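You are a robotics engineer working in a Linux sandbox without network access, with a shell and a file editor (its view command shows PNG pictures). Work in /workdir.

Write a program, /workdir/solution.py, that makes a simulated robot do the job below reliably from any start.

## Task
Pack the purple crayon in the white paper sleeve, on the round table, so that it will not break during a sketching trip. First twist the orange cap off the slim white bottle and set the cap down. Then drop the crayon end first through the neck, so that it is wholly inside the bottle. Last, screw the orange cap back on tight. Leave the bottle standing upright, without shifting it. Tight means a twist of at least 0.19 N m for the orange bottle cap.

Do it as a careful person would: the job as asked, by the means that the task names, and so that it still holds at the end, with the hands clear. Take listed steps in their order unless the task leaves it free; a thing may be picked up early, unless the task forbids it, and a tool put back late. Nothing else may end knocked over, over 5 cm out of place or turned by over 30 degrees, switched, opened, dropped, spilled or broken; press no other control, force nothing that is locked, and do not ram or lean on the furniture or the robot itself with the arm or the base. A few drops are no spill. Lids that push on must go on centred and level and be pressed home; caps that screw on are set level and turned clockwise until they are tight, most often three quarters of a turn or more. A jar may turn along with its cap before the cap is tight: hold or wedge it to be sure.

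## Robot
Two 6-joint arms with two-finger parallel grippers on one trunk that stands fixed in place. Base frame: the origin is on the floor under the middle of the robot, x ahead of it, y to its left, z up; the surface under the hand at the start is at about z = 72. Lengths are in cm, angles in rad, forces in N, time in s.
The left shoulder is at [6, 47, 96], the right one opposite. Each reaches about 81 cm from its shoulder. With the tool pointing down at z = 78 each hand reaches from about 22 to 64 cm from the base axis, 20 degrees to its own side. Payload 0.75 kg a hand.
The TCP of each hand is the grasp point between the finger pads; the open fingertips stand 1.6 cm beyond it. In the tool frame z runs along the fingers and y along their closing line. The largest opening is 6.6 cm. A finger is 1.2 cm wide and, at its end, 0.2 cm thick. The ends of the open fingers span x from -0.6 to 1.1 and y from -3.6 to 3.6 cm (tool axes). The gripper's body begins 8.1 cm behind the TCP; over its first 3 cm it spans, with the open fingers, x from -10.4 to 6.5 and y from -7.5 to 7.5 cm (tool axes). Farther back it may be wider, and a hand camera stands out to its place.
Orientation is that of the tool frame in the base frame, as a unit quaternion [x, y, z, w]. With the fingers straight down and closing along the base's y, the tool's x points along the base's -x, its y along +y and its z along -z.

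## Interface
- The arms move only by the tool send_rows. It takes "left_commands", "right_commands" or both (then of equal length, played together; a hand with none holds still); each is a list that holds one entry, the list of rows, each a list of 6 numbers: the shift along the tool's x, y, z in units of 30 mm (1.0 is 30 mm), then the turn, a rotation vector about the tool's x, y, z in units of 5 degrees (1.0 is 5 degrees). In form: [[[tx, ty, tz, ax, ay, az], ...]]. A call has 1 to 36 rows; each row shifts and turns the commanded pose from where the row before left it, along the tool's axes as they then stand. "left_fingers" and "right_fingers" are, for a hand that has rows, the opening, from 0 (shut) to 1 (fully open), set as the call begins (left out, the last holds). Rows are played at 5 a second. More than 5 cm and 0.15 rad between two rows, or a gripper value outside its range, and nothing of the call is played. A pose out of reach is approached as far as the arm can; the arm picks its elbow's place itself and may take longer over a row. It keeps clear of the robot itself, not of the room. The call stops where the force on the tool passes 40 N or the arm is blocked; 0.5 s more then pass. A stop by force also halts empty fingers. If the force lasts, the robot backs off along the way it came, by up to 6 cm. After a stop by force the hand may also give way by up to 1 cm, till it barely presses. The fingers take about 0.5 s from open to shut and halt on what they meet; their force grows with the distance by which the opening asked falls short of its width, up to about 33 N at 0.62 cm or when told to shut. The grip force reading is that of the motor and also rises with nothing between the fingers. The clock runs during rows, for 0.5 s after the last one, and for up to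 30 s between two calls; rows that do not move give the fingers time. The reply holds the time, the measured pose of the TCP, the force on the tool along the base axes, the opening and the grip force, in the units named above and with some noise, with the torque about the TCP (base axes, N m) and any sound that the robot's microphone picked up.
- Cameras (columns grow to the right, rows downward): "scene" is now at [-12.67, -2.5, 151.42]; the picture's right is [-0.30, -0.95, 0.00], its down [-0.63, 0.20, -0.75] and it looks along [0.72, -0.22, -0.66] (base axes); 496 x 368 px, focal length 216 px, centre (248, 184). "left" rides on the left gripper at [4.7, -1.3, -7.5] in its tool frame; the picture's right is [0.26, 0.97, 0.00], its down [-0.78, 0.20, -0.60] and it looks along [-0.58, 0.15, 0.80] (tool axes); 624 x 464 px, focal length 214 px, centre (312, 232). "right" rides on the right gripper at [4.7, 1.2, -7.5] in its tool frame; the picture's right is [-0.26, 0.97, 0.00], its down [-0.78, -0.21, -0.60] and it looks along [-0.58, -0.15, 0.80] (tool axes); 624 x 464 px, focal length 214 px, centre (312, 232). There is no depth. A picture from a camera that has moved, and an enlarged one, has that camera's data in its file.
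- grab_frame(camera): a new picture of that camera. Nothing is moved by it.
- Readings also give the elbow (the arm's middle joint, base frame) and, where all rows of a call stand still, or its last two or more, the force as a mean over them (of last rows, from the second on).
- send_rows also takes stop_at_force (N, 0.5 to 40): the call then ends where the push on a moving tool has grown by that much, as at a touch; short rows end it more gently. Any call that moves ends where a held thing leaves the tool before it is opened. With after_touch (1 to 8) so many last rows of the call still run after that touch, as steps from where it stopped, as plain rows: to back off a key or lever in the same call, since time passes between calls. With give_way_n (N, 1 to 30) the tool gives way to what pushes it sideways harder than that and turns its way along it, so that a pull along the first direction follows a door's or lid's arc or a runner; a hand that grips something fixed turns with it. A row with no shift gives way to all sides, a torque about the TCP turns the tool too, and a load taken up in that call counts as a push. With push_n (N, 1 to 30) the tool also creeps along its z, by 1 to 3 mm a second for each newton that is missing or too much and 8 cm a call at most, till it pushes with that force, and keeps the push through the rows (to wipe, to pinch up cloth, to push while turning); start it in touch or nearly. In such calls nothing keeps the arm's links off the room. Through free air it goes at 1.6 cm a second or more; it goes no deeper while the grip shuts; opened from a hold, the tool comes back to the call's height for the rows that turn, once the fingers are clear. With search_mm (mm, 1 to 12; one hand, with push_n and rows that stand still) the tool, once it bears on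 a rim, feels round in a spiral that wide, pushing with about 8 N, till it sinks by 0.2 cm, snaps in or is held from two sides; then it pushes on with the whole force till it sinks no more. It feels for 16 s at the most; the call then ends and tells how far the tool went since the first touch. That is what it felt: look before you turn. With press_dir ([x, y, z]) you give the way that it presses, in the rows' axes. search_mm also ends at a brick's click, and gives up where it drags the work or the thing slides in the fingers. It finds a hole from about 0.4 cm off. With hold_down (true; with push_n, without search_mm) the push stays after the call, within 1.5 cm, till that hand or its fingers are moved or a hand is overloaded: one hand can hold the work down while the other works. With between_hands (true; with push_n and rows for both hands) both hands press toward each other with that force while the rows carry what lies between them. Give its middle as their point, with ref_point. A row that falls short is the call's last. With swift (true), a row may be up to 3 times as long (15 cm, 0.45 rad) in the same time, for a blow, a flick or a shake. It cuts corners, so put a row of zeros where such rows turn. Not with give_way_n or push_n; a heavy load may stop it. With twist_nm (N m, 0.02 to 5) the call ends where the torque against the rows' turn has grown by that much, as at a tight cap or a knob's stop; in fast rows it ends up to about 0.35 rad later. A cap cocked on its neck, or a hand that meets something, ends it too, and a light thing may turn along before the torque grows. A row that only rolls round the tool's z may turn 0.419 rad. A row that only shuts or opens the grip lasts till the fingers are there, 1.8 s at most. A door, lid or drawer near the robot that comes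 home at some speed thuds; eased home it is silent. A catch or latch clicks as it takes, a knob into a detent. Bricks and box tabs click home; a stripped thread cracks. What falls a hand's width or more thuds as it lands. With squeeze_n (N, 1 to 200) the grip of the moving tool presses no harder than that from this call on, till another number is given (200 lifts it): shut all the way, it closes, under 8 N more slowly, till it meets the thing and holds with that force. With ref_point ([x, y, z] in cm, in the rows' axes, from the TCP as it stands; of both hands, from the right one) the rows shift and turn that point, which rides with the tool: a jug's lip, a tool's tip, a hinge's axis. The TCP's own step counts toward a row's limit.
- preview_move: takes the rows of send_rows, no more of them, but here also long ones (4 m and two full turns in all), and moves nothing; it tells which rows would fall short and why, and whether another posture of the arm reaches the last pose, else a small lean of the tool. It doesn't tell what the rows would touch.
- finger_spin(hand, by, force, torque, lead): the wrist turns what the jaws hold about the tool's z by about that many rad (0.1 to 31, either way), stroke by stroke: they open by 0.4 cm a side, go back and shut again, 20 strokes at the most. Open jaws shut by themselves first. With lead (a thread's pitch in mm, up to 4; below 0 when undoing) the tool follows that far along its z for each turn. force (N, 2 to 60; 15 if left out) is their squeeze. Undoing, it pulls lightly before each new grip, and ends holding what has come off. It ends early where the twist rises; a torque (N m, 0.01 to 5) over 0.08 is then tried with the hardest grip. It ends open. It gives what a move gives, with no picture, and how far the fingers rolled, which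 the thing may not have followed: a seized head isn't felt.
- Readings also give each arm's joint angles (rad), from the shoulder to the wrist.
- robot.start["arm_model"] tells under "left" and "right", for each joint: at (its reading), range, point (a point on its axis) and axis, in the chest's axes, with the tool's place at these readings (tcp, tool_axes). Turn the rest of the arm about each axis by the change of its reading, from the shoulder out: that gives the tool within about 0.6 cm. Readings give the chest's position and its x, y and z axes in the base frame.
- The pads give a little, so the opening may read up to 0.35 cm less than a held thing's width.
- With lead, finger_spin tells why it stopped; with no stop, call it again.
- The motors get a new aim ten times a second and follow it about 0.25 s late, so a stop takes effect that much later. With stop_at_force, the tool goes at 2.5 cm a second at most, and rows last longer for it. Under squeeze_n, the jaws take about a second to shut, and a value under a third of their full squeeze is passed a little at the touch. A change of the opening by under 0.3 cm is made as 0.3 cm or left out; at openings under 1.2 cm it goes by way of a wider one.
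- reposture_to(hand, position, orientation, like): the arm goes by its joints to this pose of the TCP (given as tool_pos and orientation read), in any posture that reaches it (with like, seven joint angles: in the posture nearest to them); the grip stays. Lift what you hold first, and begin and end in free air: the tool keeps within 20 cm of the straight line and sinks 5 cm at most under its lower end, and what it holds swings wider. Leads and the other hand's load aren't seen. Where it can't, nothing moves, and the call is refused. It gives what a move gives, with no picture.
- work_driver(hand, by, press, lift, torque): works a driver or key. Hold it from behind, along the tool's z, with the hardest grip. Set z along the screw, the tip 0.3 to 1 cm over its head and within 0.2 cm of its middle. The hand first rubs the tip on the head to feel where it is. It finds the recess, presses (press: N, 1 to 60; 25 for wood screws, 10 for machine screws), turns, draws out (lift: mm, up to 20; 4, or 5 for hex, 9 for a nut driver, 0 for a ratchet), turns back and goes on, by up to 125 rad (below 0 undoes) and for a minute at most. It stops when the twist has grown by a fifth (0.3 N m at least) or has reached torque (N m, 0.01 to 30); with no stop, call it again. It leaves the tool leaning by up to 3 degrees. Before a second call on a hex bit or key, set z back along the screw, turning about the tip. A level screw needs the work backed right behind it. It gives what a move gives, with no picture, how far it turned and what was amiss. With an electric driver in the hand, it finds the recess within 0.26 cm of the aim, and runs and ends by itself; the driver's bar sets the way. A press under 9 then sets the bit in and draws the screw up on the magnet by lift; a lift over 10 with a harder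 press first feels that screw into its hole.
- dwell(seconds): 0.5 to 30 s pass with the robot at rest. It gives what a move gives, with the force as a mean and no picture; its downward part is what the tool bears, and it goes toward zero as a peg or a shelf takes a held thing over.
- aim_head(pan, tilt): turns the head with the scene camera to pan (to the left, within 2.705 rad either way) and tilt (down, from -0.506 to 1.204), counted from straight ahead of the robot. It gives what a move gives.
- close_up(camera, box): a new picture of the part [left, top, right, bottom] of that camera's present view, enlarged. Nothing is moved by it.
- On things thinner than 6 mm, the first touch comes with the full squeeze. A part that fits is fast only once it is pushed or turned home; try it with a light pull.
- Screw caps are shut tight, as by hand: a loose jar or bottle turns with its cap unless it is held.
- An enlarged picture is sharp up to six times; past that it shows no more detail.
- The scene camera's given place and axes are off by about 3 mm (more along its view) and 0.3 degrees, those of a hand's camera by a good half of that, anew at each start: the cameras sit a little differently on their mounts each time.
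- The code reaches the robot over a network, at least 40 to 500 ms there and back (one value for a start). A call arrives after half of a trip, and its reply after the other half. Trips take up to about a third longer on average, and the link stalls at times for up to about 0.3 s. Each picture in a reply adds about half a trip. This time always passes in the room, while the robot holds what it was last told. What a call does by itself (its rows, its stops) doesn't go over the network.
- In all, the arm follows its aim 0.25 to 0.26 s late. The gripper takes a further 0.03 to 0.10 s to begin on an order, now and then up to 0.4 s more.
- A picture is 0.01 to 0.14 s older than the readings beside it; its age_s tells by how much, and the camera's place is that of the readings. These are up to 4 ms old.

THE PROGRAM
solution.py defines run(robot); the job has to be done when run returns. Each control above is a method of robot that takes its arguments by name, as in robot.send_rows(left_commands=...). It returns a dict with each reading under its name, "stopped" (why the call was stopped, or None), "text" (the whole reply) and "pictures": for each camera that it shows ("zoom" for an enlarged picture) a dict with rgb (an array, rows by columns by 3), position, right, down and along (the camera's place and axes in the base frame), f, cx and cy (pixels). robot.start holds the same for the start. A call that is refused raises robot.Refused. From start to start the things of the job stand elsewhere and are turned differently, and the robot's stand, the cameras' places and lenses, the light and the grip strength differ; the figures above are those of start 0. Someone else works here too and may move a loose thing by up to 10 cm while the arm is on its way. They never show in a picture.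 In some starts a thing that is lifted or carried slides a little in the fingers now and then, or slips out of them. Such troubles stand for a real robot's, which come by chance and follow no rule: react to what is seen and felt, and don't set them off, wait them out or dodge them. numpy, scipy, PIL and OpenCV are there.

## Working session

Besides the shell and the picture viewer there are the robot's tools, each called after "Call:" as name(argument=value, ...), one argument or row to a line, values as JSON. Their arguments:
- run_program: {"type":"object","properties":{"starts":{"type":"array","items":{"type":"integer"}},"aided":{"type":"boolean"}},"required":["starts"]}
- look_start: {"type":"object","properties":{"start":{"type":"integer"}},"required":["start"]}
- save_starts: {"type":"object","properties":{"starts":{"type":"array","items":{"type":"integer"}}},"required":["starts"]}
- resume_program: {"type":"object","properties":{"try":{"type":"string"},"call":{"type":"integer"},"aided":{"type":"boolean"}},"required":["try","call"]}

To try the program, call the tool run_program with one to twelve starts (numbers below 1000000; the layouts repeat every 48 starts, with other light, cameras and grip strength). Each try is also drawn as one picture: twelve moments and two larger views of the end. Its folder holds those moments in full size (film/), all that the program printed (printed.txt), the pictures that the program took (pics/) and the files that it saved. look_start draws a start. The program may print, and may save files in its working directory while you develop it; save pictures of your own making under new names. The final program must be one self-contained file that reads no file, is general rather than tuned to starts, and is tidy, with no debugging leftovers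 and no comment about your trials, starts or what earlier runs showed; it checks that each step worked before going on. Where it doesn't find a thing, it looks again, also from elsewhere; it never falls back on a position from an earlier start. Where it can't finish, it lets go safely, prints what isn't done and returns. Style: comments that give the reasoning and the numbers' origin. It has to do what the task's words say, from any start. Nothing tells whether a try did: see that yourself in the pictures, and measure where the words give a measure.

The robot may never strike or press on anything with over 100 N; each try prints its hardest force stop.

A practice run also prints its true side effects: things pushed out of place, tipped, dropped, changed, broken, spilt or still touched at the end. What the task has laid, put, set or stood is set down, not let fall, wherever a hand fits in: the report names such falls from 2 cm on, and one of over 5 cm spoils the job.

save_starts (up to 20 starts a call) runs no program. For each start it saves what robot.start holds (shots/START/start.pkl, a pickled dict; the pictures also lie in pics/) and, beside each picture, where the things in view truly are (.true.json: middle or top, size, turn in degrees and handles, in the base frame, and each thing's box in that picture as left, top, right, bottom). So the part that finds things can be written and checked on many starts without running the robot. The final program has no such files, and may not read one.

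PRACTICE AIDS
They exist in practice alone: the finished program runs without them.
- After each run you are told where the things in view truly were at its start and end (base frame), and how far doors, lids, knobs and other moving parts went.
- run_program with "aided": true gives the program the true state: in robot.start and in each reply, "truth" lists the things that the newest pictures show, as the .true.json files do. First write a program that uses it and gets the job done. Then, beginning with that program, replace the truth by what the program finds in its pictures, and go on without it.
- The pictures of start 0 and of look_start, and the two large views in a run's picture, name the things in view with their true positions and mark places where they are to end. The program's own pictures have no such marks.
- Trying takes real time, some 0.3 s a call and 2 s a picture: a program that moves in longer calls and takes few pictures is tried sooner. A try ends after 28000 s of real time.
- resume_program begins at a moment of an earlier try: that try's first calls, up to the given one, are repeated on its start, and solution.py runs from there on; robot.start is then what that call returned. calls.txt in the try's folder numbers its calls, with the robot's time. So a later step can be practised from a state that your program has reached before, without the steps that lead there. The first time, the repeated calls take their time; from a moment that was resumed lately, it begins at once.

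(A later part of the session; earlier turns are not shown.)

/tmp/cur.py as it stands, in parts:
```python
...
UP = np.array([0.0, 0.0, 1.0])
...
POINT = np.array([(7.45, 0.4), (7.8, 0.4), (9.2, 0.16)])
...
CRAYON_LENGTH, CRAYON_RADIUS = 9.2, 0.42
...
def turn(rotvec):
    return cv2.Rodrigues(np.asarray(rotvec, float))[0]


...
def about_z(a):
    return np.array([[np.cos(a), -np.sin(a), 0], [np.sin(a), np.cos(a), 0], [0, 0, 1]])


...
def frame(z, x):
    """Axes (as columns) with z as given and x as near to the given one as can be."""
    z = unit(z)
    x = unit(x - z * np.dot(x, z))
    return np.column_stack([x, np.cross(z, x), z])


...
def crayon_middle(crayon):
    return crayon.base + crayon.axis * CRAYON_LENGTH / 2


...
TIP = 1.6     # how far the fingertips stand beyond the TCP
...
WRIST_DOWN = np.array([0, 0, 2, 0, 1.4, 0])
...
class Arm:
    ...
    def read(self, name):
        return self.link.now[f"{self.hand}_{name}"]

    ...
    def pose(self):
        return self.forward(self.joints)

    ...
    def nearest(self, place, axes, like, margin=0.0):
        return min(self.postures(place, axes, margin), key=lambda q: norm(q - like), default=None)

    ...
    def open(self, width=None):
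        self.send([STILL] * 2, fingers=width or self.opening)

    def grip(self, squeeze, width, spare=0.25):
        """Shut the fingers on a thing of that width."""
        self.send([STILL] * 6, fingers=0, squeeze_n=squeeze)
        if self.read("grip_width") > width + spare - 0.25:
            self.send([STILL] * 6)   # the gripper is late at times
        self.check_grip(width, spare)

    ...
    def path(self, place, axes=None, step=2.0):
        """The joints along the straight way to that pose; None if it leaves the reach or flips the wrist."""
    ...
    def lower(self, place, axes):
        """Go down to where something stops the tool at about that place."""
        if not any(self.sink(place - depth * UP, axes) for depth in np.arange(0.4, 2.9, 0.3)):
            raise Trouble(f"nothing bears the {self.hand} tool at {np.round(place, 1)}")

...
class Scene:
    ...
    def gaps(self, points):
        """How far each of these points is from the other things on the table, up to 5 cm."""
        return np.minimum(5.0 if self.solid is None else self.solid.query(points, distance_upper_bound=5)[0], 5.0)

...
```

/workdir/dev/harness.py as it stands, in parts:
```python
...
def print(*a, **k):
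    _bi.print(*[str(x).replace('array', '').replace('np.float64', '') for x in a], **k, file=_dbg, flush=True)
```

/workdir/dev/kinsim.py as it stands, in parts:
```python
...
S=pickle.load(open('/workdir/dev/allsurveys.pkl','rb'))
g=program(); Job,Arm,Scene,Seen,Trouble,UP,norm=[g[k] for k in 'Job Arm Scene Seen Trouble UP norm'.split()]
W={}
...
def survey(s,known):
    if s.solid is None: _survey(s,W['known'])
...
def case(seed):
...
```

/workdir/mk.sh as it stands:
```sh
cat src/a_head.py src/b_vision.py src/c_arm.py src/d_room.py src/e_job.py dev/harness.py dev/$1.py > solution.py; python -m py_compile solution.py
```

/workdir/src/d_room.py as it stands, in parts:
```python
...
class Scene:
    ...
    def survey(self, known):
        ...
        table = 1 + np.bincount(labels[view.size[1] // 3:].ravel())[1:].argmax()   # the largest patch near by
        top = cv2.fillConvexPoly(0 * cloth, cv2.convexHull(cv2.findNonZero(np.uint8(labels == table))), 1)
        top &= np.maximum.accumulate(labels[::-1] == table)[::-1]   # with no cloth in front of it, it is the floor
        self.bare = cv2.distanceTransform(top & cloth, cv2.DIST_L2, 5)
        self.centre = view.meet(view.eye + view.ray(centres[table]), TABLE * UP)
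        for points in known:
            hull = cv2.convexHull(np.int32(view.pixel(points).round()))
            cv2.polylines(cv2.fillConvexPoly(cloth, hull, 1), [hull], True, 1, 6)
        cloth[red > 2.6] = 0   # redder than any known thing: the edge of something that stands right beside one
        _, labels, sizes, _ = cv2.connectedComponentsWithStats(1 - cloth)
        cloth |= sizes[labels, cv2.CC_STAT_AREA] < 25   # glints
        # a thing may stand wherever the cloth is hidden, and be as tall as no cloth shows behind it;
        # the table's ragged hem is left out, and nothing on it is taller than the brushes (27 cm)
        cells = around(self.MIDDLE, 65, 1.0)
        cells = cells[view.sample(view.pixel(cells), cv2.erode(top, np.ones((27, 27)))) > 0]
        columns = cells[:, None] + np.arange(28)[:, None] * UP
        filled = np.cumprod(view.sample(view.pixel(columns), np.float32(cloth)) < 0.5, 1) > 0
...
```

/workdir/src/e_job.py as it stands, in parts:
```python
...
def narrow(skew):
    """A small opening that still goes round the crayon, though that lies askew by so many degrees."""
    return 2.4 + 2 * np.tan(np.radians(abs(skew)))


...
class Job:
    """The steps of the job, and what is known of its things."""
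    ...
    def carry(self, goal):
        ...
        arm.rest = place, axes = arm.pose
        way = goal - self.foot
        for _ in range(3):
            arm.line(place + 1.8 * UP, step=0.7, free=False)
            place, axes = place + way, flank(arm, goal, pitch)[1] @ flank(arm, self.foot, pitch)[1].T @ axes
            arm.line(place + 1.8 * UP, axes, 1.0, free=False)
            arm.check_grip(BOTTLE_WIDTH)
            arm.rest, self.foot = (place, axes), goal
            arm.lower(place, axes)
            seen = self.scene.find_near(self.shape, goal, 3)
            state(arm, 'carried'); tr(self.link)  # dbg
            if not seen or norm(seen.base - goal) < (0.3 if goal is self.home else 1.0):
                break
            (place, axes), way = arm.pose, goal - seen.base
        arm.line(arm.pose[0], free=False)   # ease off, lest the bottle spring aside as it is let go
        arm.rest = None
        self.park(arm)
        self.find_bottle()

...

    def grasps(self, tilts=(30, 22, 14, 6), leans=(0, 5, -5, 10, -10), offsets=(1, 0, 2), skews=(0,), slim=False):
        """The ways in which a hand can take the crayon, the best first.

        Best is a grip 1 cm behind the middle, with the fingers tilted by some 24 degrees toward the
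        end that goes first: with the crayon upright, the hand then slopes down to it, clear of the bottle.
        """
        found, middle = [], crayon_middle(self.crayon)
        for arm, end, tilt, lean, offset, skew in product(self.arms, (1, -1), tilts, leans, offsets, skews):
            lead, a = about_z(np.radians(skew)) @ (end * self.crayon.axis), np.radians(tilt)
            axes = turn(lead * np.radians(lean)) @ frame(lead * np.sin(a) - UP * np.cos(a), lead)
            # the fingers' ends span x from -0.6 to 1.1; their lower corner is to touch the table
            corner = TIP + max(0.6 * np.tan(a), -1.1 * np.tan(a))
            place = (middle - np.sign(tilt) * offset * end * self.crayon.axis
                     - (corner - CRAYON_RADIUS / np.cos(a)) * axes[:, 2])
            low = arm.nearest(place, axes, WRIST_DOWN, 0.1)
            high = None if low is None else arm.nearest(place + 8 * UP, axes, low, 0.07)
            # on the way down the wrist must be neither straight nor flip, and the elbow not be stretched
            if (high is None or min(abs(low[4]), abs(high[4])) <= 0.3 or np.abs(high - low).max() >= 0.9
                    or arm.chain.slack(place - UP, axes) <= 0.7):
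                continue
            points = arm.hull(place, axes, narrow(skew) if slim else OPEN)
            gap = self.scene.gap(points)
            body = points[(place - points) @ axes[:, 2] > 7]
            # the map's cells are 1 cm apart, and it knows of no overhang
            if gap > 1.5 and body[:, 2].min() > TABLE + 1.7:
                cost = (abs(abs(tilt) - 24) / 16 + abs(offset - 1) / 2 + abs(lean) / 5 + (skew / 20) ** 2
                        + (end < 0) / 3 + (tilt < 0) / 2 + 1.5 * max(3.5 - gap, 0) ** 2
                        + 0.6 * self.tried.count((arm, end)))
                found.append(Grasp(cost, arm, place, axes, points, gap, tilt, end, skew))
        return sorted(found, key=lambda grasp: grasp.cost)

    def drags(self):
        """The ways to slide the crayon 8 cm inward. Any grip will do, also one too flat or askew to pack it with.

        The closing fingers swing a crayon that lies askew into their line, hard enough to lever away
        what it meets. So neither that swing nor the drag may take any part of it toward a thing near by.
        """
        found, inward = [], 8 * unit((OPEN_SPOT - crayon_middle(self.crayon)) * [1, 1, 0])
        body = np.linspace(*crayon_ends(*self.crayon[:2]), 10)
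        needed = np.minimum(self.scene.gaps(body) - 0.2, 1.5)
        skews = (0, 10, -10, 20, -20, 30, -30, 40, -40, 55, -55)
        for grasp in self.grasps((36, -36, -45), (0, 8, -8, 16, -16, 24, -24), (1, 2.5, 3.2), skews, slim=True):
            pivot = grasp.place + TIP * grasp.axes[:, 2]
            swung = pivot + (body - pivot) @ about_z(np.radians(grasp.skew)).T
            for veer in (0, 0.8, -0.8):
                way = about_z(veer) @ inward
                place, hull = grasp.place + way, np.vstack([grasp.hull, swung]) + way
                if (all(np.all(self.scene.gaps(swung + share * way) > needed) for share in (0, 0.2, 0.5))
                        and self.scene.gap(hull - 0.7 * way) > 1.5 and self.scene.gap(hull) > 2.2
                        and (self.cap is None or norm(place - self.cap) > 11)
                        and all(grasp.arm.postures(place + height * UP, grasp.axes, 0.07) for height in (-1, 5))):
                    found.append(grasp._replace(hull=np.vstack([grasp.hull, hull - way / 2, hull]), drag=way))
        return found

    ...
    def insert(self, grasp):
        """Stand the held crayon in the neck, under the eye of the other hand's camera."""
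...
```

```bash
cd /workdir && python - <<'E'
p='src/e_job.py'; s=open(p).read()
s=s.replace('''        arm.lower(place, axes)
        arm.grip(10,''','''        arm.lower(place, axes)
        if abs(axes[2, 1]) > 0.2:   # leaning so far, it stands on one finger, and the other would pass over the crayon
            arm.open(narrow(grasp.skew) - 1)
            arm.lower(arm.pose[0] - 0.4 * UP, axes)
        arm.grip(10,''')
open(p,'w').write(s)
E
sh mk.sh nearpot
```

```text
(no output)
```

Call:
resume_program(
  try="runs/085_start239",
  call=115,
  aided=true,
)

```text
start 239: the program ran to its end; ended at 310 s after 138 calls; force stops 0; side effects: none; picture: runs/100_start239/film.png
truly, at the start (base frame, cm): empty varnish bottle middle [35.3, -22.6, 79.5], turned 114.0 degrees; crayon middle [50.3, 12.0, 72.4], turned -126.0 degrees; orange bottle cap middle [35.3, -22.6, 86.6], turned 114.0 degrees; white bottle cap middle [30.0, -40.0, 73.1], turned -135.0 degrees; narrow white paintbrush middle [62.2, 11.1, 79.2], turned -157.0 degrees; black round paintbrush middle [67.0, 8.5, 84.4], turned -153.0 degrees; capped round paintbrush middle [68.4, 10.0, 85.7], turned -147.0 degrees; wide white paintbrush middle [65.2, 11.2, 79.3], turned -138.0 degrees; wide orange flat paintbrush middle [65.4, 18.1, 83.9], turned -107.0 degrees; fine round paintbrush middle [67.3, 9.6, 83.2], turned -130.0 degrees
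truly, at the end (base frame, cm): empty varnish bottle middle [35.4, -19.5, 79.5], turned 117.0 degrees; crayon middle [52.0, 9.3, 72.4], turned -106.0 degrees; white bottle cap middle [30.0, -40.0, 73.1], turned -135.0 degrees; water tub middle [39.7, -59.0, 78.2], turned -153.0 degrees; orange bottle cap middle [45.9, -33.1, 73.2], turned 103.0 degrees
```

Call:
resume_program(
  try="runs/085_start239",
  call=137,
  aided=true,
)

```text
start 239: the program ran to its end; ended at 291 s after 102 calls; force stops 0; side effects: none; picture: runs/101_start239/film.png
truly, at the start (base frame, cm): empty varnish bottle middle [35.3, -22.6, 79.5], turned 114.0 degrees; crayon middle [50.3, 12.0, 72.4], turned -126.0 degrees; orange bottle cap middle [35.3, -22.6, 86.6], turned 114.0 degrees; white bottle cap middle [30.0, -40.0, 73.1], turned -135.0 degrees; narrow white paintbrush middle [62.2, 11.1, 79.2], turned -157.0 degrees; black round paintbrush middle [67.0, 8.5, 84.4], turned -153.0 degrees; capped round paintbrush middle [68.4, 10.0, 85.7], turned -147.0 degrees; wide white paintbrush middle [65.2, 11.2, 79.3], turned -138.0 degrees; wide orange flat paintbrush middle [65.4, 18.1, 83.9], turned -107.0 degrees; fine round paintbrush middle [67.3, 9.6, 83.2], turned -130.0 degrees
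truly, at the end (base frame, cm): empty varnish bottle middle [35.4, -19.5, 79.5], turned 117.0 degrees; crayon middle [57.3, 13.7, 72.4], turned -121.0 degrees; white bottle cap middle [30.0, -40.0, 73.1], turned -135.0 degrees; water tub middle [39.7, -59.0, 78.2], turned -153.0 degrees; orange bottle cap middle [45.9, -33.1, 73.2], turned 103.0 degrees
```

```bash
cd /workdir && for r in 100 101; do echo == $r; grep -vE "locate|sight|travel|settle" runs/${r}_start239/dbg.txt | cut -c1-190 | head -40; done
```

```text
== 100
   POT [('crayon', [57.1, 14.7, 72.4], -125.0, 135)]
draw in left 7.224848411405967 -36 -10 2.5253724091031944 [-6.13 -5.14  0.  ]
    sink [ 0.08 -0.16  0.53] [-4.2, 5.8, 2.4]
    sink [ 0.1  -0.18  0.8 ] [-14.2, 15.6, 6.6]
    sink [ 0.1  -0.13  0.74] [-3.8, 4.2, 4.6]
#39 gripped left t 190.5 pos [54.29 11.3  73.76] F [-11.1, 13.6, 4.7] M [-0.29, -0.16, -0.26] w 0.0 25.7 q [0.833, 1.077, 0.0, 1.033, -0.792, 0.97, 2.129]
   POT [('red bru', [63.2, 12.6, 77.0], -135.0, 0), ('black r', [67.0, 8.5, 84.4], -153.0, 20), ('crayon', [57.3, 14.7, 72.4], -120.0, 89)]
   POT [('red bru', [63.2, 12.6, 77.0], -135.0, 0), ('black r', [67.0, 8.5, 84.4], -153.0, 20), ('crayon', [57.4, 14.7, 72.4], -120.0, 89)]
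prepare: the left fingers read 0.0 cm on a thing of 0.84 cm
draw in left 8.60906769310082 -36 -10 2.1938433751138877 [-6.16 -5.11  0.  ]
    sink [ 0.07 -0.1   0.53] [-3.9, 3.9, 2.4]
    sink [ 0.15 -0.23  0.82] [-16.2, 18.5, 5.8]
    sink [ 0.07 -0.07  0.65] [-3.5, 2.8, 3.4]
#62 gripped left t 220.3 pos [55.1  11.54 73.95] F [-15.9, 16.1, 4.8] M [-0.26, -0.2, -0.28] w 0.0 26.4 q [0.826, 1.131, 0.0, 0.911, -0.757, 1.066, 2.133]
   POT [('red bru', [63.2, 12.6, 77.0], -135.0, 0), ('black r', [67.0, 8.5, 84.4], -153.0, 20), ('crayon', [58.1, 14.3, 72.8], -126.0, 80)]
   POT [('red bru', [63.2, 12.6, 77.0], -135.0, 0), ('black r', [67.0, 8.5, 84.4], -153.0, 20), ('crayon', [58.1, 14.3, 72.8], -126.0, 80)]
prepare: the left fingers read 0.0 cm on a thing of 0.84 cm
draw in left 11.995434307117888 -36 0 1.9410614065722178 [-6.34 -4.88  0.  ]
    sink [ 0.14 -0.23  0.66] [-13.6, 15.2, 7.0]
    sink [ 0.1  -0.08  0.58] [-13.1, 14.8, 7.6]
#85 gripped left t 250.4 pos [55.19 10.89 73.72] F [-10.0, 11.2, 4.9] M [-0.25, -0.12, -0.29] w 0.08 0.1 q [0.841, 1.129, 0.0, 0.949, -0.843, 1.016, 2.354]
   POT [('red bru', [63.2, 12.6, 77.0], -135.0, 0), ('black r', [67.0, 8.5, 84.4], -153.0, 20), ('crayon', [57.7, 14.3, 72.9], -112.0, 48)]
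   POT [('red bru', [63.2, 12.6, 77.0], -135.0, 0), ('black r', [67.0, 8.5, 84.4], -153.0, 20), ('crayon', [57.7, 14.3, 72.9], -112.0, 48)]
prepare: the left fingers read 0.08 cm on a thing of 0.84 cm
draw in left 11.668178018891759 -45 10 1.6793142893297182 [-6.26 -4.98  0.  ]
    sink [ 0.16 -0.01  0.44] [-4.3, 1.8, 2.8]
    sink [ 0.19 -0.02  0.73] [-6.2, 2.4, 5.0]
    sink [ 0.13 -0.03  0.7 ] [-4.3, 2.2, 4.1]
#109 gripped left t 281.9 pos [59.17 19.24 73.67] F [3.1, -0.4, 2.4] M [-0.11, 0.14, -0.09] w 0.67 23.5 q [0.241, 1.079, 0.0, 1.11, 1.063, 0.948, -2.356]
   POT [('red bru', [63.2, 12.6, 77.0], -135.0, 0), ('black r', [67.0, 8.5, 84.4], -153.0, 20), ('crayon', [58.3, 14.1, 72.4], -107.0, 63)]
#110 crayon left t 281.9 pos [59.17 19.24 73.67] F [3.1, -0.4, 2.4] M [-0.11, 0.14, -0.09] w 0.67 23.5 q [0.241, 1.079, 0.0, 1.11, 1.063, 0.948, -2.356]
   truth [('empty ', [35.4, -19.5, 79.5], 117.0, 0), ('crayon', [58.3, 14.1, 72.4], -107.0, 63)]
   truth [('empty ', [35.4, -19.5, 79.5], 117.0, 0), ('orange', [45.9, -33.1, 73.2], 103.0, 0), ('crayon', [52.0, 9.3, 72.4], -106.0, 70)]
   POT [('crayon', [52.0, 9.3, 72.4], -106.0, 70)]
   POT [('crayon', [52.0, 9.3, 72.4], -106.0, 70)]
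== 101
   POT [('crayon', [56.9, 13.7, 72.4], -135.0, 108)]
draw in left 5.554153696486941 -36 0 3.447377466886384 [-6.26 -4.99  0.  ]
    sink [ 0.05 -0.09  0.49] [-10.6, 12.7, 5.2]
    sink [ 0.15 -0.17  0.75] [-1.2, -1.9, 6.9]
    sink [ 0.13 -0.2   0.75] [-4.6, 5.8, 5.7]
#39 gripped left t 220.4 pos [53.55 10.69 73.68] F [-8.3, 9.1, 5.3] M [0.07, -0.03, -0.02] w 0.28 11.4 q [0.85, 1.073, 0.0, 1.042, -0.798, 0.972, 2.145]
   POT [('red bru', [63.2, 12.6, 77.0], -135.0, 0), ('black r', [67.1, 8.5, 84.4], -153.0, 20), ('crayon', [57.2, 13.5, 72.5], -133.0, 113)]
   POT [('red bru', [63.2, 12.6, 77.0], -135.0, 0), ('black r', [67.1, 8.5, 84.4], -153.0, 20), ('crayon', [57.2, 13.5, 72.5], -133.0, 113)]
prepare: the left fingers read 0.28 cm on a thing of 0.84 cm
draw in left 7.147363569482719 -36 0 2.6845804476701502 [-6.32 -4.9   0.  ]
    sink [ 0.05 -0.16  0.46] [-14.2, 15.5, 4.9]
    sink [ 0.09 -0.2   0.77] [-14.2, 17.6, 5.2]
    sink [ 0.08 -0.13  0.64] [-5.1, 5.8, 4.8]
#62 gripped left t 250.8 pos [53.88 10.33 73.56] F [-7.3, 7.4, 1.1] M [-0.24, -0.16, -0.24] w 0.31 13.3 q [0.852, 1.114, 0.0, 0.962, -0.771, 1.025, 2.142]
   POT [('red bru', [63.2, 12.6, 77.0], -135.0, 0), ('black r', [67.1, 8.5, 84.4], -154.0, 20), ('crayon', [57.3, 13.4, 72.5], -130.0, 90)]
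   POT [('red bru', [63.2, 12.6, 77.0], -135.0, 0), ('black r', [67.1, 8.5, 84.4], -154.0, 20), ('crayon', [57.3, 13.4, 72.5], -130.0, 90)]
prepare: the left fingers read 0.31 cm on a thing of 0.84 cm
draw in left 9.125475335097804 -36 0 2.7809843139876094 [-6.38 -4.83  0.  ]
    sink [ 0.21 -0.25  0.63] [-1.0, -1.1, 3.1]
    sink [ 0.16 -0.21  0.61] [-4.2, 3.9, 3.6]
#85 gripped left t 280.1 pos [54.17 10.13 73.73] F [-0.5, 0.8, 1.6] M [-0.03, 0.06, 0.0] w 0.0 26.1 q [0.86, 1.087, 0.0, 1.04, -0.881, 0.948, 2.363]
   POT [('red bru', [63.2, 12.6, 77.0], -135.0, 0), ('black r', [67.1, 8.5, 84.4], -154.0, 20), ('crayon', [57.4, 13.6, 72.4], -122.0, 121)]
   POT [('red bru', [63.2, 12.6, 77.0], -135.0, 0), ('black r', [67.1, 8.5, 84.4], -154.0, 20), ('crayon', [57.4, 13.6, 72.4], -122.0, 121)]
prepare: the left fingers read 0.0 cm on a thing of 0.84 cm
prepare: no hand can get at the crayon
prepare: no hand can get at the crayon
   POT [('crayon', [57.3, 13.7, 72.4], -121.0, 126)]
```

```bash
cd /workdir && python - <<'E'
p='src/e_job.py'; s=open(p).read()
a=s.index("    def grasps(self"); b=s.index("            low = arm.nearest(place, axes, WRIST_DOWN, 0.1)")
s=s[:a]+'''    def grasps(self, tilts=(30, 22, 14, 6), leans=(0, 5, -5, 10, -10), offsets=(1.5, 0.5, 2.5), skews=(0,), slim=False):
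        """The ways in which a hand can take the crayon, the best first.

        Best is a grip 1.5 cm behind the middle, with the fingers tilted by some 24 degrees toward the
        end that goes first: with the crayon upright, the hand then slopes down to it, clear of the bottle.
        """
        found, middle = [], crayon_middle(self.crayon)
        for arm, end, tilt, lean, offset, skew in product(self.arms, (1, -1), tilts, leans, offsets, skews):
            along = -np.sign(tilt) * end * offset
            if CRAYON_LENGTH / 2 + along > POINT[1, 0]:   # the taper would slip from the fingers
                continue
            lead, a = about_z(np.radians(skew)) @ (end * self.crayon.axis), np.radians(tilt)
            roll = turn(lead * np.radians(lean))
            axes = roll @ frame(lead * np.sin(a) - UP * np.cos(a), lead)
            corner = (-0.6 if tilt > 0 else 1.1, 0, TIP)   # the lower one of the fingers' ends; it touches the table
            place = middle + along * self.crayon.axis - CRAYON_RADIUS * roll[:, 2] - axes @ corner
'''+s[b:]
s=s.replace("abs(offset - 1) / 2","abs(offset - 1.5) / 2").replace("(1, 2.5, 3.2), skews","(1.5, 3.1, 3.9), skews")
open(p,'w').write(s)
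E
sh mk.sh nearpot; sed -n 1,25p dev/kinsim.py | cut -c1-200; cat dev/drawin.py
```

```text
"""Planning only: ideal arms, true poses in place of pictures. usage: kinsim.py first count"""
import sys,os; os.environ['OMP_NUM_THREADS']=os.environ['OPENBLAS_NUM_THREADS']='1'
sys.path.insert(0,'/workdir/dev')
from rerun import *
import glob,json,traceback
cv2.setNumThreads(0)
def surveys():
    """first survey picture of a logged run per layout"""
    f='/workdir/dev/surveys.pkl'
    if os.path.exists(f): return pickle.load(open(f,'rb'))
    out={}
    for d in sorted(glob.glob('/workdir/runs/03[1-7]*')+glob.glob('/workdir/runs/04[25]*')):
        n=int(d.split('start')[1])%48
        try: log=pickle.load(open(d+'/log.pkl','rb'))
        except Exception: continue
        i=next((i for i,e in enumerate(log) if e[0]=='grab_frame'),None)
        if i is None or 'truth' not in log[0][3]: continue
        T={t['name']:t for t in log[0][3]['truth']}
        out[n]=(log[0][3],log[i][3],T)
    pickle.dump(out,open(f,'wb')); return out
S=pickle.load(open('/workdir/dev/allsurveys.pkl','rb'))
g=program(); Job,Arm,Scene,Seen,Trouble,UP,norm=[g[k] for k in 'Job Arm Scene Seen Trouble UP norm'.split()]
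W={}
g['state']=g['tr']=lambda *a,**k:None
def seen(b,a=UP,n=2): return Seen(np.array(b,float),np.array(a,float),np.ones(n),None)

_choices, _draw = Job.choices, Job.draw_in; _done = [0]
def _c(self):
    if _done[0]: return _choices(self)
    return self.drags()
def _d(self, grasp):
    _draw(self, grasp); _done[0] = 1
Job.choices, Job.draw_in = _c, _d
_run = run
def run(robot):
    robot=Rec(robot)
    try: _run(robot)
    finally: robot.save()
```

Call:
resume_program(
  try="runs/085_start239",
  call=115,
  aided=true,
)

```text
start 239: the program ran to its end; ended at 249 s after 92 calls; force stops 0; side effects: none; picture: runs/102_start239/film.png
truly, at the start (base frame, cm): empty varnish bottle middle [35.3, -22.6, 79.5], turned 114.0 degrees; crayon middle [50.3, 12.0, 72.4], turned -126.0 degrees; orange bottle cap middle [35.3, -22.6, 86.6], turned 114.0 degrees; white bottle cap middle [30.0, -40.0, 73.1], turned -135.0 degrees; narrow white paintbrush middle [62.2, 11.1, 79.2], turned -157.0 degrees; black round paintbrush middle [67.0, 8.5, 84.4], turned -153.0 degrees; capped round paintbrush middle [68.4, 10.0, 85.7], turned -147.0 degrees; wide white paintbrush middle [65.2, 11.2, 79.3], turned -138.0 degrees; wide orange flat paintbrush middle [65.4, 18.1, 83.9], turned -107.0 degrees; fine round paintbrush middle [67.3, 9.6, 83.2], turned -130.0 degrees
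truly, at the end (base frame, cm): empty varnish bottle middle [35.4, -19.5, 79.5], turned 117.0 degrees; crayon middle [51.3, 8.7, 72.4], turned -128.0 degrees; white bottle cap middle [30.0, -40.0, 73.1], turned -135.0 degrees; water tub middle [39.7, -59.0, 78.2], turned -153.0 degrees; orange bottle cap middle [45.9, -33.1, 73.2], turned 103.0 degrees
```

Call:
resume_program(
  try="runs/085_start239",
  call=137,
  aided=true,
)

```text
start 239: the program ran to its end; ended at 249 s after 68 calls; force stops 0; side effects: none; picture: runs/103_start239/film.png
truly, at the start (base frame, cm): empty varnish bottle middle [35.3, -22.6, 79.5], turned 114.0 degrees; crayon middle [50.3, 12.0, 72.4], turned -126.0 degrees; orange bottle cap middle [35.3, -22.6, 86.6], turned 114.0 degrees; white bottle cap middle [30.0, -40.0, 73.1], turned -135.0 degrees; narrow white paintbrush middle [62.2, 11.1, 79.2], turned -157.0 degrees; black round paintbrush middle [67.0, 8.5, 84.4], turned -153.0 degrees; capped round paintbrush middle [68.4, 10.0, 85.7], turned -147.0 degrees; wide white paintbrush middle [65.2, 11.2, 79.3], turned -138.0 degrees; wide orange flat paintbrush middle [65.4, 18.1, 83.9], turned -107.0 degrees; fine round paintbrush middle [67.3, 9.6, 83.2], turned -130.0 degrees
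truly, at the end (base frame, cm): empty varnish bottle middle [35.4, -19.5, 79.5], turned 117.0 degrees; crayon middle [50.8, 8.4, 72.4], turned -132.0 degrees; white bottle cap middle [30.0, -40.0, 73.1], turned -135.0 degrees; water tub middle [39.7, -59.0, 78.2], turned -153.0 degrees; orange bottle cap middle [45.9, -33.1, 73.2], turned 103.0 degrees
```

```bash
cd /workdir && for r in 102 103; do echo == $r; grep -vE "locate|sight|travel|settle|sink" runs/${r}_start239/dbg.txt | cut -c1-170 | head -30; done
```

```text
== 102
   POT [('crayon', [57.1, 14.7, 72.4], -125.0, 135)]
draw in left 9.329719521084748 -36 -10 1.9021432018513573 [-6.13 -5.14  0.  ]
#39 gripped left t 190.5 pos [55.26 12.08 73.82] F [-7.6, 7.2, 5.1] M [-0.04, -0.1, -0.12] w 0.59 8.9 q [0.81, 1.075, 0.0, 1.033, -0.799, 0.951, 2.117]
   POT [('red bru', [63.2, 12.6, 77.0], -135.0, 0), ('black r', [67.0, 8.5, 84.4], -153.0, 20), ('crayon', [58.0, 14.2, 72.5], -129.0, 108)]
#40 crayon left t 190.5 pos [55.26 12.08 73.82] F [-7.6, 7.2, 5.1] M [-0.04, -0.1, -0.12] w 0.59 8.9 q [0.81, 1.075, 0.0, 1.033, -0.799, 0.951, 2.117]
   truth [('empty ', [35.4, -19.5, 79.5], 117.0, 0), ('crayon', [58.0, 14.2, 72.5], -129.0, 108)]
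  #42 send_rows stopped in row 5 (left hand): the held thing left the tool; the commanded pose is now the measured one ['stopped in row 5 (left hand): the held thing left
   POT [('red bru', [63.2, 12.6, 77.0], -135.0, 0), ('black r', [67.0, 8.5, 84.4], -153.0, 20), ('crayon', [57.5, 13.8, 72.4], -129.0, 127)]
prepare: the left arm was stopped: stopped in row 5 (left hand): the held thing left the tool; the commanded pose is now the measured one
draw in left 9.651067392304324 -36 0 2.2886461039249446 [-6.32 -4.9   0.  ]
#63 gripped left t 220.3 pos [54.98 11.67 73.73] F [-6.5, 8.3, 5.1] M [-0.02, 0.08, 0.11] w 0.62 26.7 q [0.831, 1.07, 0.0, 1.08, -0.895, 0.922, 2.374]
   POT [('red bru', [63.2, 12.6, 77.0], -135.0, 0), ('black r', [67.0, 8.5, 84.4], -153.0, 20), ('crayon', [57.7, 13.7, 72.5], -128.0, 109)]
#64 crayon left t 220.3 pos [54.98 11.67 73.73] F [-6.5, 8.3, 5.1] M [-0.02, 0.08, 0.11] w 0.62 26.7 q [0.831, 1.07, 0.0, 1.08, -0.895, 0.922, 2.374]
   truth [('empty ', [35.4, -19.5, 79.5], 117.0, 0), ('crayon', [57.7, 13.7, 72.5], -128.0, 109)]
   truth [('empty ', [35.4, -19.5, 79.5], 117.0, 0), ('orange', [45.9, -33.1, 73.2], 103.0, 0), ('crayon', [51.3, 8.7, 72.4], -128.0, 108)]
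   POT [('crayon', [51.3, 8.7, 72.4], -128.0, 108)]
   POT [('crayon', [51.3, 8.7, 72.4], -128.0, 108)]
== 103
   POT [('crayon', [56.9, 13.7, 72.4], -135.0, 108)]
draw in left 6.3867980235207105 -36 0 2.62944537850069 [-6.26 -4.99  0.  ]
#39 gripped left t 220.1 pos [54.38 11.6  73.73] F [-3.3, 2.8, 3.9] M [0.3, 0.04, 0.21] w 0.71 10.7 q [0.827, 1.07, 0.0, 1.049, -0.801, 0.958, 2.129]
   POT [('red bru', [63.2, 12.6, 77.0], -135.0, 0), ('black r', [67.1, 8.5, 84.4], -153.0, 20), ('crayon', [57.1, 13.5, 72.4], -133.0, 75)]
#40 crayon left t 220.1 pos [54.38 11.6  73.73] F [-3.3, 2.8, 3.9] M [0.3, 0.04, 0.21] w 0.71 10.7 q [0.827, 1.07, 0.0, 1.049, -0.801, 0.958, 2.129]
   truth [('empty ', [35.4, -19.5, 79.5], 117.0, 0), ('crayon', [57.1, 13.5, 72.4], -133.0, 75)]
   truth [('empty ', [35.4, -19.5, 79.5], 117.0, 0), ('orange', [45.9, -33.1, 73.2], 103.0, 0), ('crayon', [50.8, 8.4, 72.4], -132.0, 72)]
   POT [('crayon', [50.8, 8.4, 72.4], -132.0, 72)]
   POT [('crayon', [50.8, 8.4, 72.4], -132.0, 72)]
```

```bash
cd /workdir && nproc && (time python dev/kinsim.py 3000 600 | cut -c1-200 | tail -8) 2>&1 | grep -v '^$' | head -12
```

```text
2
       4 pack: no hand can get at the crayon @prepare/choices
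BAD 3462 layout 4 foot [50.7  3.7] crayon [31.6 -1.4] yaw 92 moved to [26.9 -8.8] ['carry', 'carry']
       5 uncap: there is no bare place for the cap @cap_spot
BAD 3545 layout 21 foot [ 47.9 -16.8] crayon [56.6 -4.6] yaw -154 moved to [59.9  1.2] ['carry', 'carry']
       4 pack: no hand can get at the crayon @prepare/choices
BAD 3598 layout 2 foot [ 47.5 -16.3] crayon [56.5 -3.8] yaw -69 moved to [63.1 -0.9] []
       4 uncap: no hand can get at the crayon @prepare/choices
bad 6 with troubles 6 of 600
real	4m22.408s
user	8m27.294s
sys	0m3.384s
```

```bash
cd /workdir && (time python dev/potsim.py 0 240 v | cut -c1-200 | tail -22) 2>&1 | grep -v '^$'
```

```text
BAD 24 L27 rel [ -3.3 -12.3] yaw -77 gap 3.9 hand 9.0  lever 9.0 ['uncap: no hand can get at the crayon @pr']
BAD 32 L5 rel [-7.2 -4.5] yaw -103 gap 1.1 hand 4.6 swing:travel<go<grip_crayon lever 9.0 ['pack: no hand can get at the crayon @pre']
BAD 57 L27 rel [-5.7 -4.9] yaw -77 gap 1.6 hand 9.0  lever 9.0 ['uncap: no hand can get at the crayon @pr']
BAD 93 L5 rel [-7.3 -5.2] yaw -103 gap 1.2 hand 4.6 swing:travel<go<grip_crayon lever 9.0 ['pack: no hand can get at the crayon @pre']
BAD 96 L44 rel [-0.9 -7.3] yaw 140 gap 1.1 hand 5.5 swing:travel<go<grip_crayon lever 9.0 ['pack: no hand can get at the crayon @pre']
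BAD 106 L12 rel [ -3.1 -13.1] yaw -75 gap 4.6 hand 9.0  lever 9.0 ['pack: no hand can get at the crayon @pre']
BAD 116 L27 rel [-4.  -9.5] yaw -77 gap 2.0 hand 9.0  lever 9.0 ['uncap: no hand can get at the crayon @pr']
BAD 117 L21 rel [ -2.4 -10.8] yaw -154 gap 3.9 hand 9.0  lever 9.0 ['pack: no hand can get at the crayon @pre']
OK  120 L27 rel [-5.5 -5.4] yaw -77 gap 1.5 hand -0.0 line:settle<grip_crayon<draw_in lever 2.0 ['grip+40', 'draw_in', 'grip+0']
BAD 128 L5 rel [-5.9 -8.4] yaw -103 gap 1.1 hand 5.4 swing:travel<go<grip_crayon lever 9.0 ['pack: no hand can get at the crayon @pre']
OK  140 L21 rel [-1.7 -8.6] yaw -154 gap 1.9 hand 0.7 line:settle<grip_crayon<draw_in lever 5.4 ['grip-40', 'draw_in', 'grip-0']
BAD 151 L21 rel [ -0.8 -10.5] yaw -154 gap 4.0 hand 9.0  lever 9.0 ['pack: no hand can get at the crayon @pre']
BAD 160 L21 rel [ -0.5 -11. ] yaw -154 gap 4.6 hand 9.0  lever 9.0 ['pack: no hand can get at the crayon @pre']
BAD 171 L5 rel [-8.1 -3.2] yaw -103 gap 2.1 hand 4.6 swing:travel<go<grip_crayon lever 9.0 ['pack: no hand can get at the crayon @pre']
BAD 177 L5 rel [-7.3 -4.7] yaw -103 gap 1.2 hand 4.6 swing:travel<go<grip_crayon lever 9.0 ['pack: no hand can get at the crayon @pre']
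BAD 197 L5 rel [-9.  -3.8] yaw -103 gap 3.0 hand 4.6 swing:travel<go<grip_crayon lever 9.0 ['pack: no hand can get at the crayon @pre']
BAD 200 L27 rel [-4.1 -8. ] yaw -77 gap 1.1 hand 9.0  lever 9.0 ['uncap: no hand can get at the crayon @pr']
BAD 214 L6 rel [ -2.2 -11. ] yaw 68 gap 1.7 hand 9.0  lever 9.0 ['pack: no hand can get at the crayon @pre']
BAD 231 L27 rel [ -4.  -10.8] yaw -77 gap 3.0 hand 9.0  lever 9.0 ['uncap: no hand can get at the crayon @pr']
BAD 233 L21 rel [-2.8 -9.8] yaw -154 gap 2.8 hand 9.0  lever 9.0 ['pack: no hand can get at the crayon @pre']
OK  239 L27 rel [-6.4 -5.6] yaw -77 gap 2.5 hand 0.3 line:settle<grip_crayon<draw_in lever 1.7 ['grip+40', 'draw_in', 'grip+0']
cases 240 share of moves 0.061 unsolved 21 hand<0 0 hand<0.8 5 lever<0 0 any bad 22
real	2m27.252s
user	4m43.336s
sys	0m3.632s
```

```bash
cd /workdir && sed -n 25,140p dev/kinsim.py | cut -c1-220
```

```text
def seen(b,a=UP,n=2): return Seen(np.array(b,float),np.array(a,float),np.ones(n),None)
_joints=Arm.joints.fget
Arm.joints=property(lambda s: s.__dict__['q'].copy() if 'q' in s.__dict__ else _joints(s))
def setq(s,q):
    s.__dict__['q']=np.array(q); W['near']=min(W['near'],9)
    if s.__dict__.get('has')=='bottle': W['foot']=np.append((s.pose[0]+s.off)[:2],72)
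    if s.__dict__.get('has')=='cap': W['cap']=np.append(s.pose[0][:2],72)
    if s.__dict__.get('has')=='crayon': W['crayon']=seen(np.append((s.pose[0]+s.off)[:2],72.42),W['crayon'].axis,3)
def body(s,qs,what):
    for q in qs:
        d=g['off_platform'](s.hull(*s.chain.forward(q)))+1
        if d<1.9: raise Trouble(f"meets the body {d:.1f} {what} {s.hand} in "+' < '.join(f.name for f in traceback.extract_stack()[-3:-7:-1]))
def swing(s,q): body(s,np.linspace(s.joints,q,9)[1:],'swing'); setq(s,q)
def line(s,place,axes=None,step=2.0,free=True):
    p=s.path(place,axes,step)
    if p is None: raise Trouble(f"no straight way {s.hand} in "+' < '.join(f.name for f in traceback.extract_stack()[-2:-5:-1]))
    body(s,p[1:],'line'); setq(s,p[-1])
def opn(s,width=None):
    s.w=width or s.opening; has=s.__dict__.pop('has',None); p=s.pose[0]
    if has=='cap': W['capped']=p[2]>80
    if has=='crayon' and p[2]>80: W['inside']=True
def grip(s,sq,width,spare=0.25):
    s.w=width; p=s.pose[0]
    s.has={3.0:'bottle',3.1:'cap'}.get(width,'crayon')
    s.off=(W['foot'] if s.has=='bottle' else W['crayon'].base)-p
def read(s,name):
    if name=='grip_width': return s.__dict__.get('w',6.6)
    if name=='moment': return [0,0,W['twist']]
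    return s.link.now[f'{s.hand}_{name}']
def roll(s,by,rate,rise=0):
    q=s.joints; q[5]+=by; setq(s,q)
    if s.__dict__.get('has')=='cap': W['turned']=max(W['turned']+by,0); W['twist']=0.4*(by>0 and W['turned']>4.6)
def sink(s,place,axes):
    s.line(place,axes,0.4); return False
def lower(s,place,axes):
    here=s.joints; s.line(place-0.8*UP,axes,0.4); setq(s,here); s.line(place,axes,0.4)
Arm.swing,Arm.line,Arm.open,Arm.grip,Arm.read,Arm.roll,Arm.sink,Arm.lower=swing,line,opn,grip,read,roll,sink,lower
Arm.check_grip=Arm.nudge=lambda *a,**k:None
def look(s,*a): W['looker']=s
Arm.look=look
Job.sight=lambda s,arm: arm.sightings.append(0)
def truth_of(parts):
    if parts is g['CRAYON']: return None if W['inside'] else W['crayon']
    if parts is g['LOOSE_CAP']: return seen(W['cap'],n=1)
    return seen(W['foot']) if (parts is g['CAPPED'])==W['capped'] else None
def locate(view,parts,*a,**k):
    if parts is g['CRAYON'] and W['move'] is not None:
        c=W['crayon']; W['crayon']=seen(c.base+W['move'],c.axis,3); W['move']=None
    return truth_of(parts)
g['locate']=locate
def fit(view,base,axis,parts,*a,**k):
    if parts is g['LOOSE_CAP']:
        p,ax=W['looker'].pose; return seen(p+ax@W['looker'].load[0],-ax[:,2],1)
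    return seen(W['foot'])
g['fit']=fit; g['crayon_inside']=lambda *a: W['inside']
Scene.zoom=lambda *a,**k:None
Scene.find=lambda s,parts,*a: truth_of(parts)
Scene.find_near=Scene.find
_survey=Scene.survey
def survey(s,known):
    if s.solid is None: _survey(s,W['known'])
Scene.survey=survey
def watch(s,watcher,arm):
    p,ax=arm.pose; return None,p+arm.load@ax.T
def gauge(s,watcher,arm,stands):
    stands.reverse(); s.travel(watcher,stands[0]); return watch(s,watcher,arm)[1]
Job.watch,Job.gauge=watch,gauge
for name in ('carry','draw_in'):
    def wrap(f,name=name):
        def h(s,*a):
            r=f(s,*a); W['log'].append(name+('' if r is None else str(r))); return r
        return h
    setattr(Job,name,wrap(getattr(Job,name)))
def attempt(step,tries=g['attempt'].__defaults__[0]):
    for _ in range(tries):
        try: step(); return True
        except Exception as e:
            where=[f.name for f in traceback.extract_tb(e.__traceback__)][2:]
            W['log'].append(f'{step.__name__}: {"" if isinstance(e,Trouble) else "CRASH "+repr(e)}{e} @{"/".join(where)}')
    W['ok']=False
    return False
g['attempt']=attempt
def case(seed):
    r=np.random.default_rng(seed); n=r.choice([k for k in sorted(S) if k%48>=int(os.environ.get("FROM",0))]); n=int(os.environ.get('LAYOUT',n)); seed*=1+('LAYOUT' in os.environ); start,frame,T=S[n]
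    class R:
        Refused=RuntimeError
        def grab_frame(s,**k): return frame
    R.start=start
    def crayon_at(c,yaw):
        a=np.array([np.cos(yaw),np.sin(yaw),0]); return seen(np.array([c[0],c[1],72.42])-4.6*a,a,3)
    foot0=np.array(T['empty varnish bottle']['centre'][:2]+[72.]); c0=crayon_at(T['crayon']['centre'],np.radians(T['crayon']['yaw']))
    W.clear(); W.update(known=[g['bottle_points'](foot0),g['rings'](c0.base,c0.axis,np.vstack([g['BUTT'],g['POINT']]),8)],log=[],ok=True,capped=True,inside=False,twist=0,turned=4.7,near=9,cap=None)
    sc=Scene(g['Link'](R())); sc.survey(None)
    def free(c,foot):
        e=np.linspace(*g['crayon_ends'](c.base,c.axis),12)
        return g['spread'](e,foot)>1 and sc.room_at(e*[1,1,0]+72*UP).min()>1.0
    while 1:
        foot=foot0 if seed%2 else np.array([r.uniform(*eval(os.environ.get('X','28,61'))),r.uniform(-27,8),72.])
        c=c0 if seed%2 else crayon_at([r.uniform(29,57),r.uniform(-13,20)],r.uniform(-3.14,3.14))
        if n==15 and not seed%2:
            A=g['about_z'](0.79); f=lambda p:A@(p-[63.2,12.6,0])+[40.8,48.6,0]
            foot=f(foot); c=seen(f(c.base),A@c.axis,3)
            if foot[0]<33 or g['crayon_middle'](c)[0]<29: continue
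        if seed%2 or sc.room_at(foot[None])[0]>4 and free(c,foot) and g['spread'](g['crayon_middle'](c)[None],foot)>4: break
    while 1:
        a=r.uniform(0,6.28); move=r.uniform(4,10)*np.array([np.cos(a),np.sin(a),0])
        if free(seen(c.base+move,c.axis),foot): break
    W.update(foot=foot,crayon=c,move=move if seed%4 else None)
    head=f'{seed} layout {n} foot {foot[:2].round(1)} crayon {g["crayon_middle"](c)[:2].round(1)} yaw {np.degrees(np.arctan2(c.axis[1],c.axis[0])):.0f} moved to {(g["crayon_middle"](c)+move)[:2].round(1) if seed%4 else N
    g['run'](R())
    log=[l for l in W['log'] if 'not where it was' not in l]
    return W['ok'] and W['inside'] and W['capped'] and norm(W['foot']-foot)<0.7, head, log
if __name__=='__main__':
    from multiprocessing import Pool
    seeds=range(int(sys.argv[1]),int(sys.argv[1])+int(sys.argv[2])); bad=odd=0
    with Pool(os.cpu_count()) as P:
```

```bash
cd /workdir && for s in 3462 3545 3598; do python dev/kinsim.py $s 1 | cut -c1-220; done; grep -n "def program" -A6 dev/rerun.py; timeout 400 python dev/kinsim.py 3000 460 | grep BAD -A2 | cut -c1-200
```

```text
BAD 3462 layout 4 foot [50.7  3.7] crayon [31.6 -1.4] yaw 92 moved to [26.9 -8.8] ['carry', 'carry']
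       5 uncap: there is no bare place for the cap @cap_spot
bad 1 with troubles 1 of 1
BAD 3545 layout 21 foot [ 47.9 -16.8] crayon [56.6 -4.6] yaw -154 moved to [59.9  1.2] ['carry', 'carry']
       4 pack: no hand can get at the crayon @prepare/choices
bad 1 with troubles 1 of 1
BAD 3598 layout 2 foot [ 47.5 -16.3] crayon [56.5 -3.8] yaw -69 moved to [63.1 -0.9] []
       4 uncap: no hand can get at the crayon @prepare/choices
bad 1 with troubles 1 of 1
19:def program(quiet=True):
20-    src=''.join(open(f'/workdir/src/{n}.py').read() for n in 'a_head b_vision c_arm d_room e_job'.split())
21-    h=open('/workdir/dev/harness.py').read(); h=h[:h.index('import builtins')]
22-    g={}; exec(compile(src+h,'src','exec'),g)
23-    if quiet: g['print']=lambda *a,**k: None
24-    return g
25-def rerun(run,g):
BAD 3199 layout 123 foot [ 49.4 -19.2] crayon [52.5  5.3] yaw -77 moved to [59.8 -0.7] []
       4 uncap: no hand can get at the crayon @prepare/choices
BAD 3240 layout 199 foot [41.6  0.7] crayon [55.9  1.8] yaw 123 moved to None []
       5 uncap: no hand can get at the crayon @prepare/choices
BAD 3453 layout 92 foot [ 29.8 -16.5] crayon [54.1 -0.1] yaw 140 moved to [62.8 -2.4] []
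       4 pack: no hand can get at the crayon @prepare/choices
bad 3 with troubles 3 of 460
```

```bash
cd /workdir && cat > dev/why2.py <<'E'
import sys; sys.path.insert(0,'/workdir/dev')
from kinsim import *
from collections import Counter
_d=Job.drags
def drags(s):
    r=_d(s)
    if not r and not W.get('said'):
        W['said']=1
        sk=(0, 10, -10, 20, -20, 30, -30, 40, -40, 55, -55)
        G=s.grasps((36,-36,-45),(0,8,-8,16,-16,24,-24),(1.5,3.1,3.9),sk,slim=True)
        print('grasps',len(G),Counter((x.arm.hand,x.end,x.tilt) for x in G))
        body=np.linspace(*g['crayon_ends'](*s.crayon[:2]),10); print('gaps',s.scene.gaps(body).round(1),'cap',s.cap)
        keep=s.scene.solid; s.scene.solid=None
        G=s.grasps((36,-36,-45),(0,8,-8,16,-16,24,-24),(1.5,3.1,3.9),sk,slim=True)
        print('no things',len(G),Counter((x.arm.hand,x.end,x.tilt) for x in G),len(_d(s)))
        for t in (-42,-48,-50):
            G=s.grasps((t,),(0,8,-8,16,-16,24,-24),(1.5,3.1,3.9),sk,slim=True); print(t,len(G),end='; ')
        print()
        s.scene.solid=keep
    return r
Job.drags=drags
for seed in sys.argv[1:]: print(case(int(seed))[:2])
E
python dev/why2.py 3240 3199 3453 3545 3598 | cut -c1-220
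```

```text
grasps 2 Counter({('right', -1, -45): 1, ('right', -1, -36): 1})
gaps [5.  5.  4.4 3.7 3.2 2.8 2.2 1.8 1.6 1.6] cap None
no things 141 Counter({('left', 1, -36): 72, ('left', 1, -45): 52, ('left', -1, 36): 14, ('right', -1, -36): 2, ('right', -1, -45): 1}) 400
-42 62; -48 24; -50 7; 
(False, '3240 layout 199 foot [41.6  0.7] crayon [55.9  1.8] yaw 123 moved to None')
grasps 0 Counter()
gaps [4.2 5.  5.  5.  5.  5.  5.  5.  5.  5. ] cap None
no things 9 Counter({('left', -1, -45): 6, ('left', -1, -36): 3}) 25
-42 6; -48 3; -50 2; 
(False, '3199 layout 123 foot [ 49.4 -19.2] crayon [52.5  5.3] yaw -77 moved to [59.8 -0.7]')
grasps 0 Counter()
gaps [5. 5. 5. 5. 5. 5. 5. 5. 5. 5.] cap [ 52.3 -19.5  72. ]
no things 0 Counter() 0
-42 0; -48 0; -50 0; 
(False, '3453 layout 92 foot [ 29.8 -16.5] crayon [54.1 -0.1] yaw 140 moved to [62.8 -2.4]')
grasps 0 Counter()
gaps [4.8 5.  5.  5.  5.  5.  5.  5.  5.  5. ] cap [ 51.9 -28.3  72. ]
no things 0 Counter() 0
-42 2; -48 1; -50 1; 
(False, '3545 layout 21 foot [ 47.9 -16.8] crayon [56.6 -4.6] yaw -154 moved to [59.9  1.2]')
grasps 0 Counter()
gaps [3.6 4.6 5.  5.  5.  5.  5.  5.  5.  5. ] cap None
no things 0 Counter() 0
-42 0; -48 0; -50 0; 
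(False, '3598 layout 2 foot [ 47.5 -16.3] crayon [56.5 -3.8] yaw -69 moved to [63.1 -0.9]')
```

```bash
cd /workdir && cat > dev/redtest.py <<'E'
import sys; sys.path.insert(0,'/workdir/dev')
from kinsim import *
import kinsim
src=''.join(open(f'/workdir/src/{n}.py').read() for n in 'a_head b_vision c_arm d_room'.split())
A={};exec(src,A); B={}; exec(src.replace('red > 2.6','red > 260'),B)
for n,(start,frame,T) in sorted(S.items()):
    class R:
        Refused=RuntimeError
        def grab_frame(s,**k): return frame
    R.start=start
    foot=np.array(T['empty varnish bottle']['centre'][:2]+[72.]); y=np.radians(T['crayon']['yaw']); a=np.array([np.cos(y),np.sin(y),0]); base=np.array(T['crayon']['centre'][:2]+[72.42])-4.6*a
    known=[g['bottle_points'](foot),g['rings'](base,a,np.vstack([g['BUTT'],g['POINT']]),8)]
    out=[]
    for M in (A,B):
        sc=M['Scene'](M['Link'](R())); sc.survey(known); out.append({tuple(p) for p in sc.solid.data})
    d=np.array(sorted(out[0]-out[1]))
    P=np.array(sorted(out[1])); ph=P[(P[:,0]<56)&(P[:,0]>25)&(abs(P[:,1])<25)]
    if len(d) or len(ph): print(n,'extra',len(d),d.mean(0).round() if len(d) else '','phantom',len(ph),ph.mean(0).round() if len(ph) else '','bottle',foot[:2])
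E
python dev/redtest.py | cut -c1-150
```

```text
7 extra 0  phantom 112 [55. 10. 86.] bottle [ 53.1 -13.8]
16 extra 0  phantom 196 [55.  8. 86.] bottle [ 47.  -26.9]
17 extra 0  phantom 26 [55.  9. 84.] bottle [ 44.5 -10.5]
25 extra 0  phantom 331 [55.  9. 85.] bottle [ 40.7 -22.3]
29 extra 0  phantom 252 [55. 10. 86.] bottle [ 34.2 -18. ]
55 extra 0  phantom 107 [55.  9. 85.] bottle [ 53.1 -13.8]
77 extra 0  phantom 224 [55. 10. 86.] bottle [ 34.2 -18. ]
85 extra 0  phantom 298 [55. 10. 85.] bottle [ 31.1 -20.8]
103 extra 0  phantom 168 [55.  8. 86.] bottle [ 53.1 -13.8]
111 extra 0  phantom 11 [ 53. -12.  74.] bottle [43.6  7.9]
112 extra 0  phantom 138 [55. 10. 85.] bottle [ 47.  -26.9]
113 extra 0  phantom 140 [55.  9. 86.] bottle [ 44.5 -10.5]
121 extra 0  phantom 280 [55. 10. 86.] bottle [ 40.7 -22.3]
125 extra 0  phantom 28 [55. 10. 86.] bottle [ 34.2 -18. ]
151 extra 0  phantom 87 [55. 10. 82.] bottle [ 53.1 -13.8]
160 extra 0  phantom 168 [55. 10. 86.] bottle [ 47.  -26.9]
161 extra 0  phantom 336 [55.  9. 86.] bottle [ 44.5 -10.5]
169 extra 0  phantom 133 [55. 10. 85.] bottle [ 40.7 -22.3]
173 extra 0  phantom 140 [55. 10. 86.] bottle [ 34.2 -18. ]
199 extra 0  phantom 292 [55.  9. 85.] bottle [ 53.1 -13.8]
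207 extra 0  phantom 5 [ 53. -13.  74.] bottle [43.6  7.9]
208 extra 0  phantom 140 [55.  9. 86.] bottle [ 47.  -26.9]
1455 extra 0  phantom 22 [ 54. -12.  74.] bottle [43.6  7.9]
1633 extra 0  phantom 19 [ 47. -15.  75.] bottle [ 38.5 -16.3]
```

```bash
cd /workdir && sh mk.sh drawin
```

```text
(no output)
```

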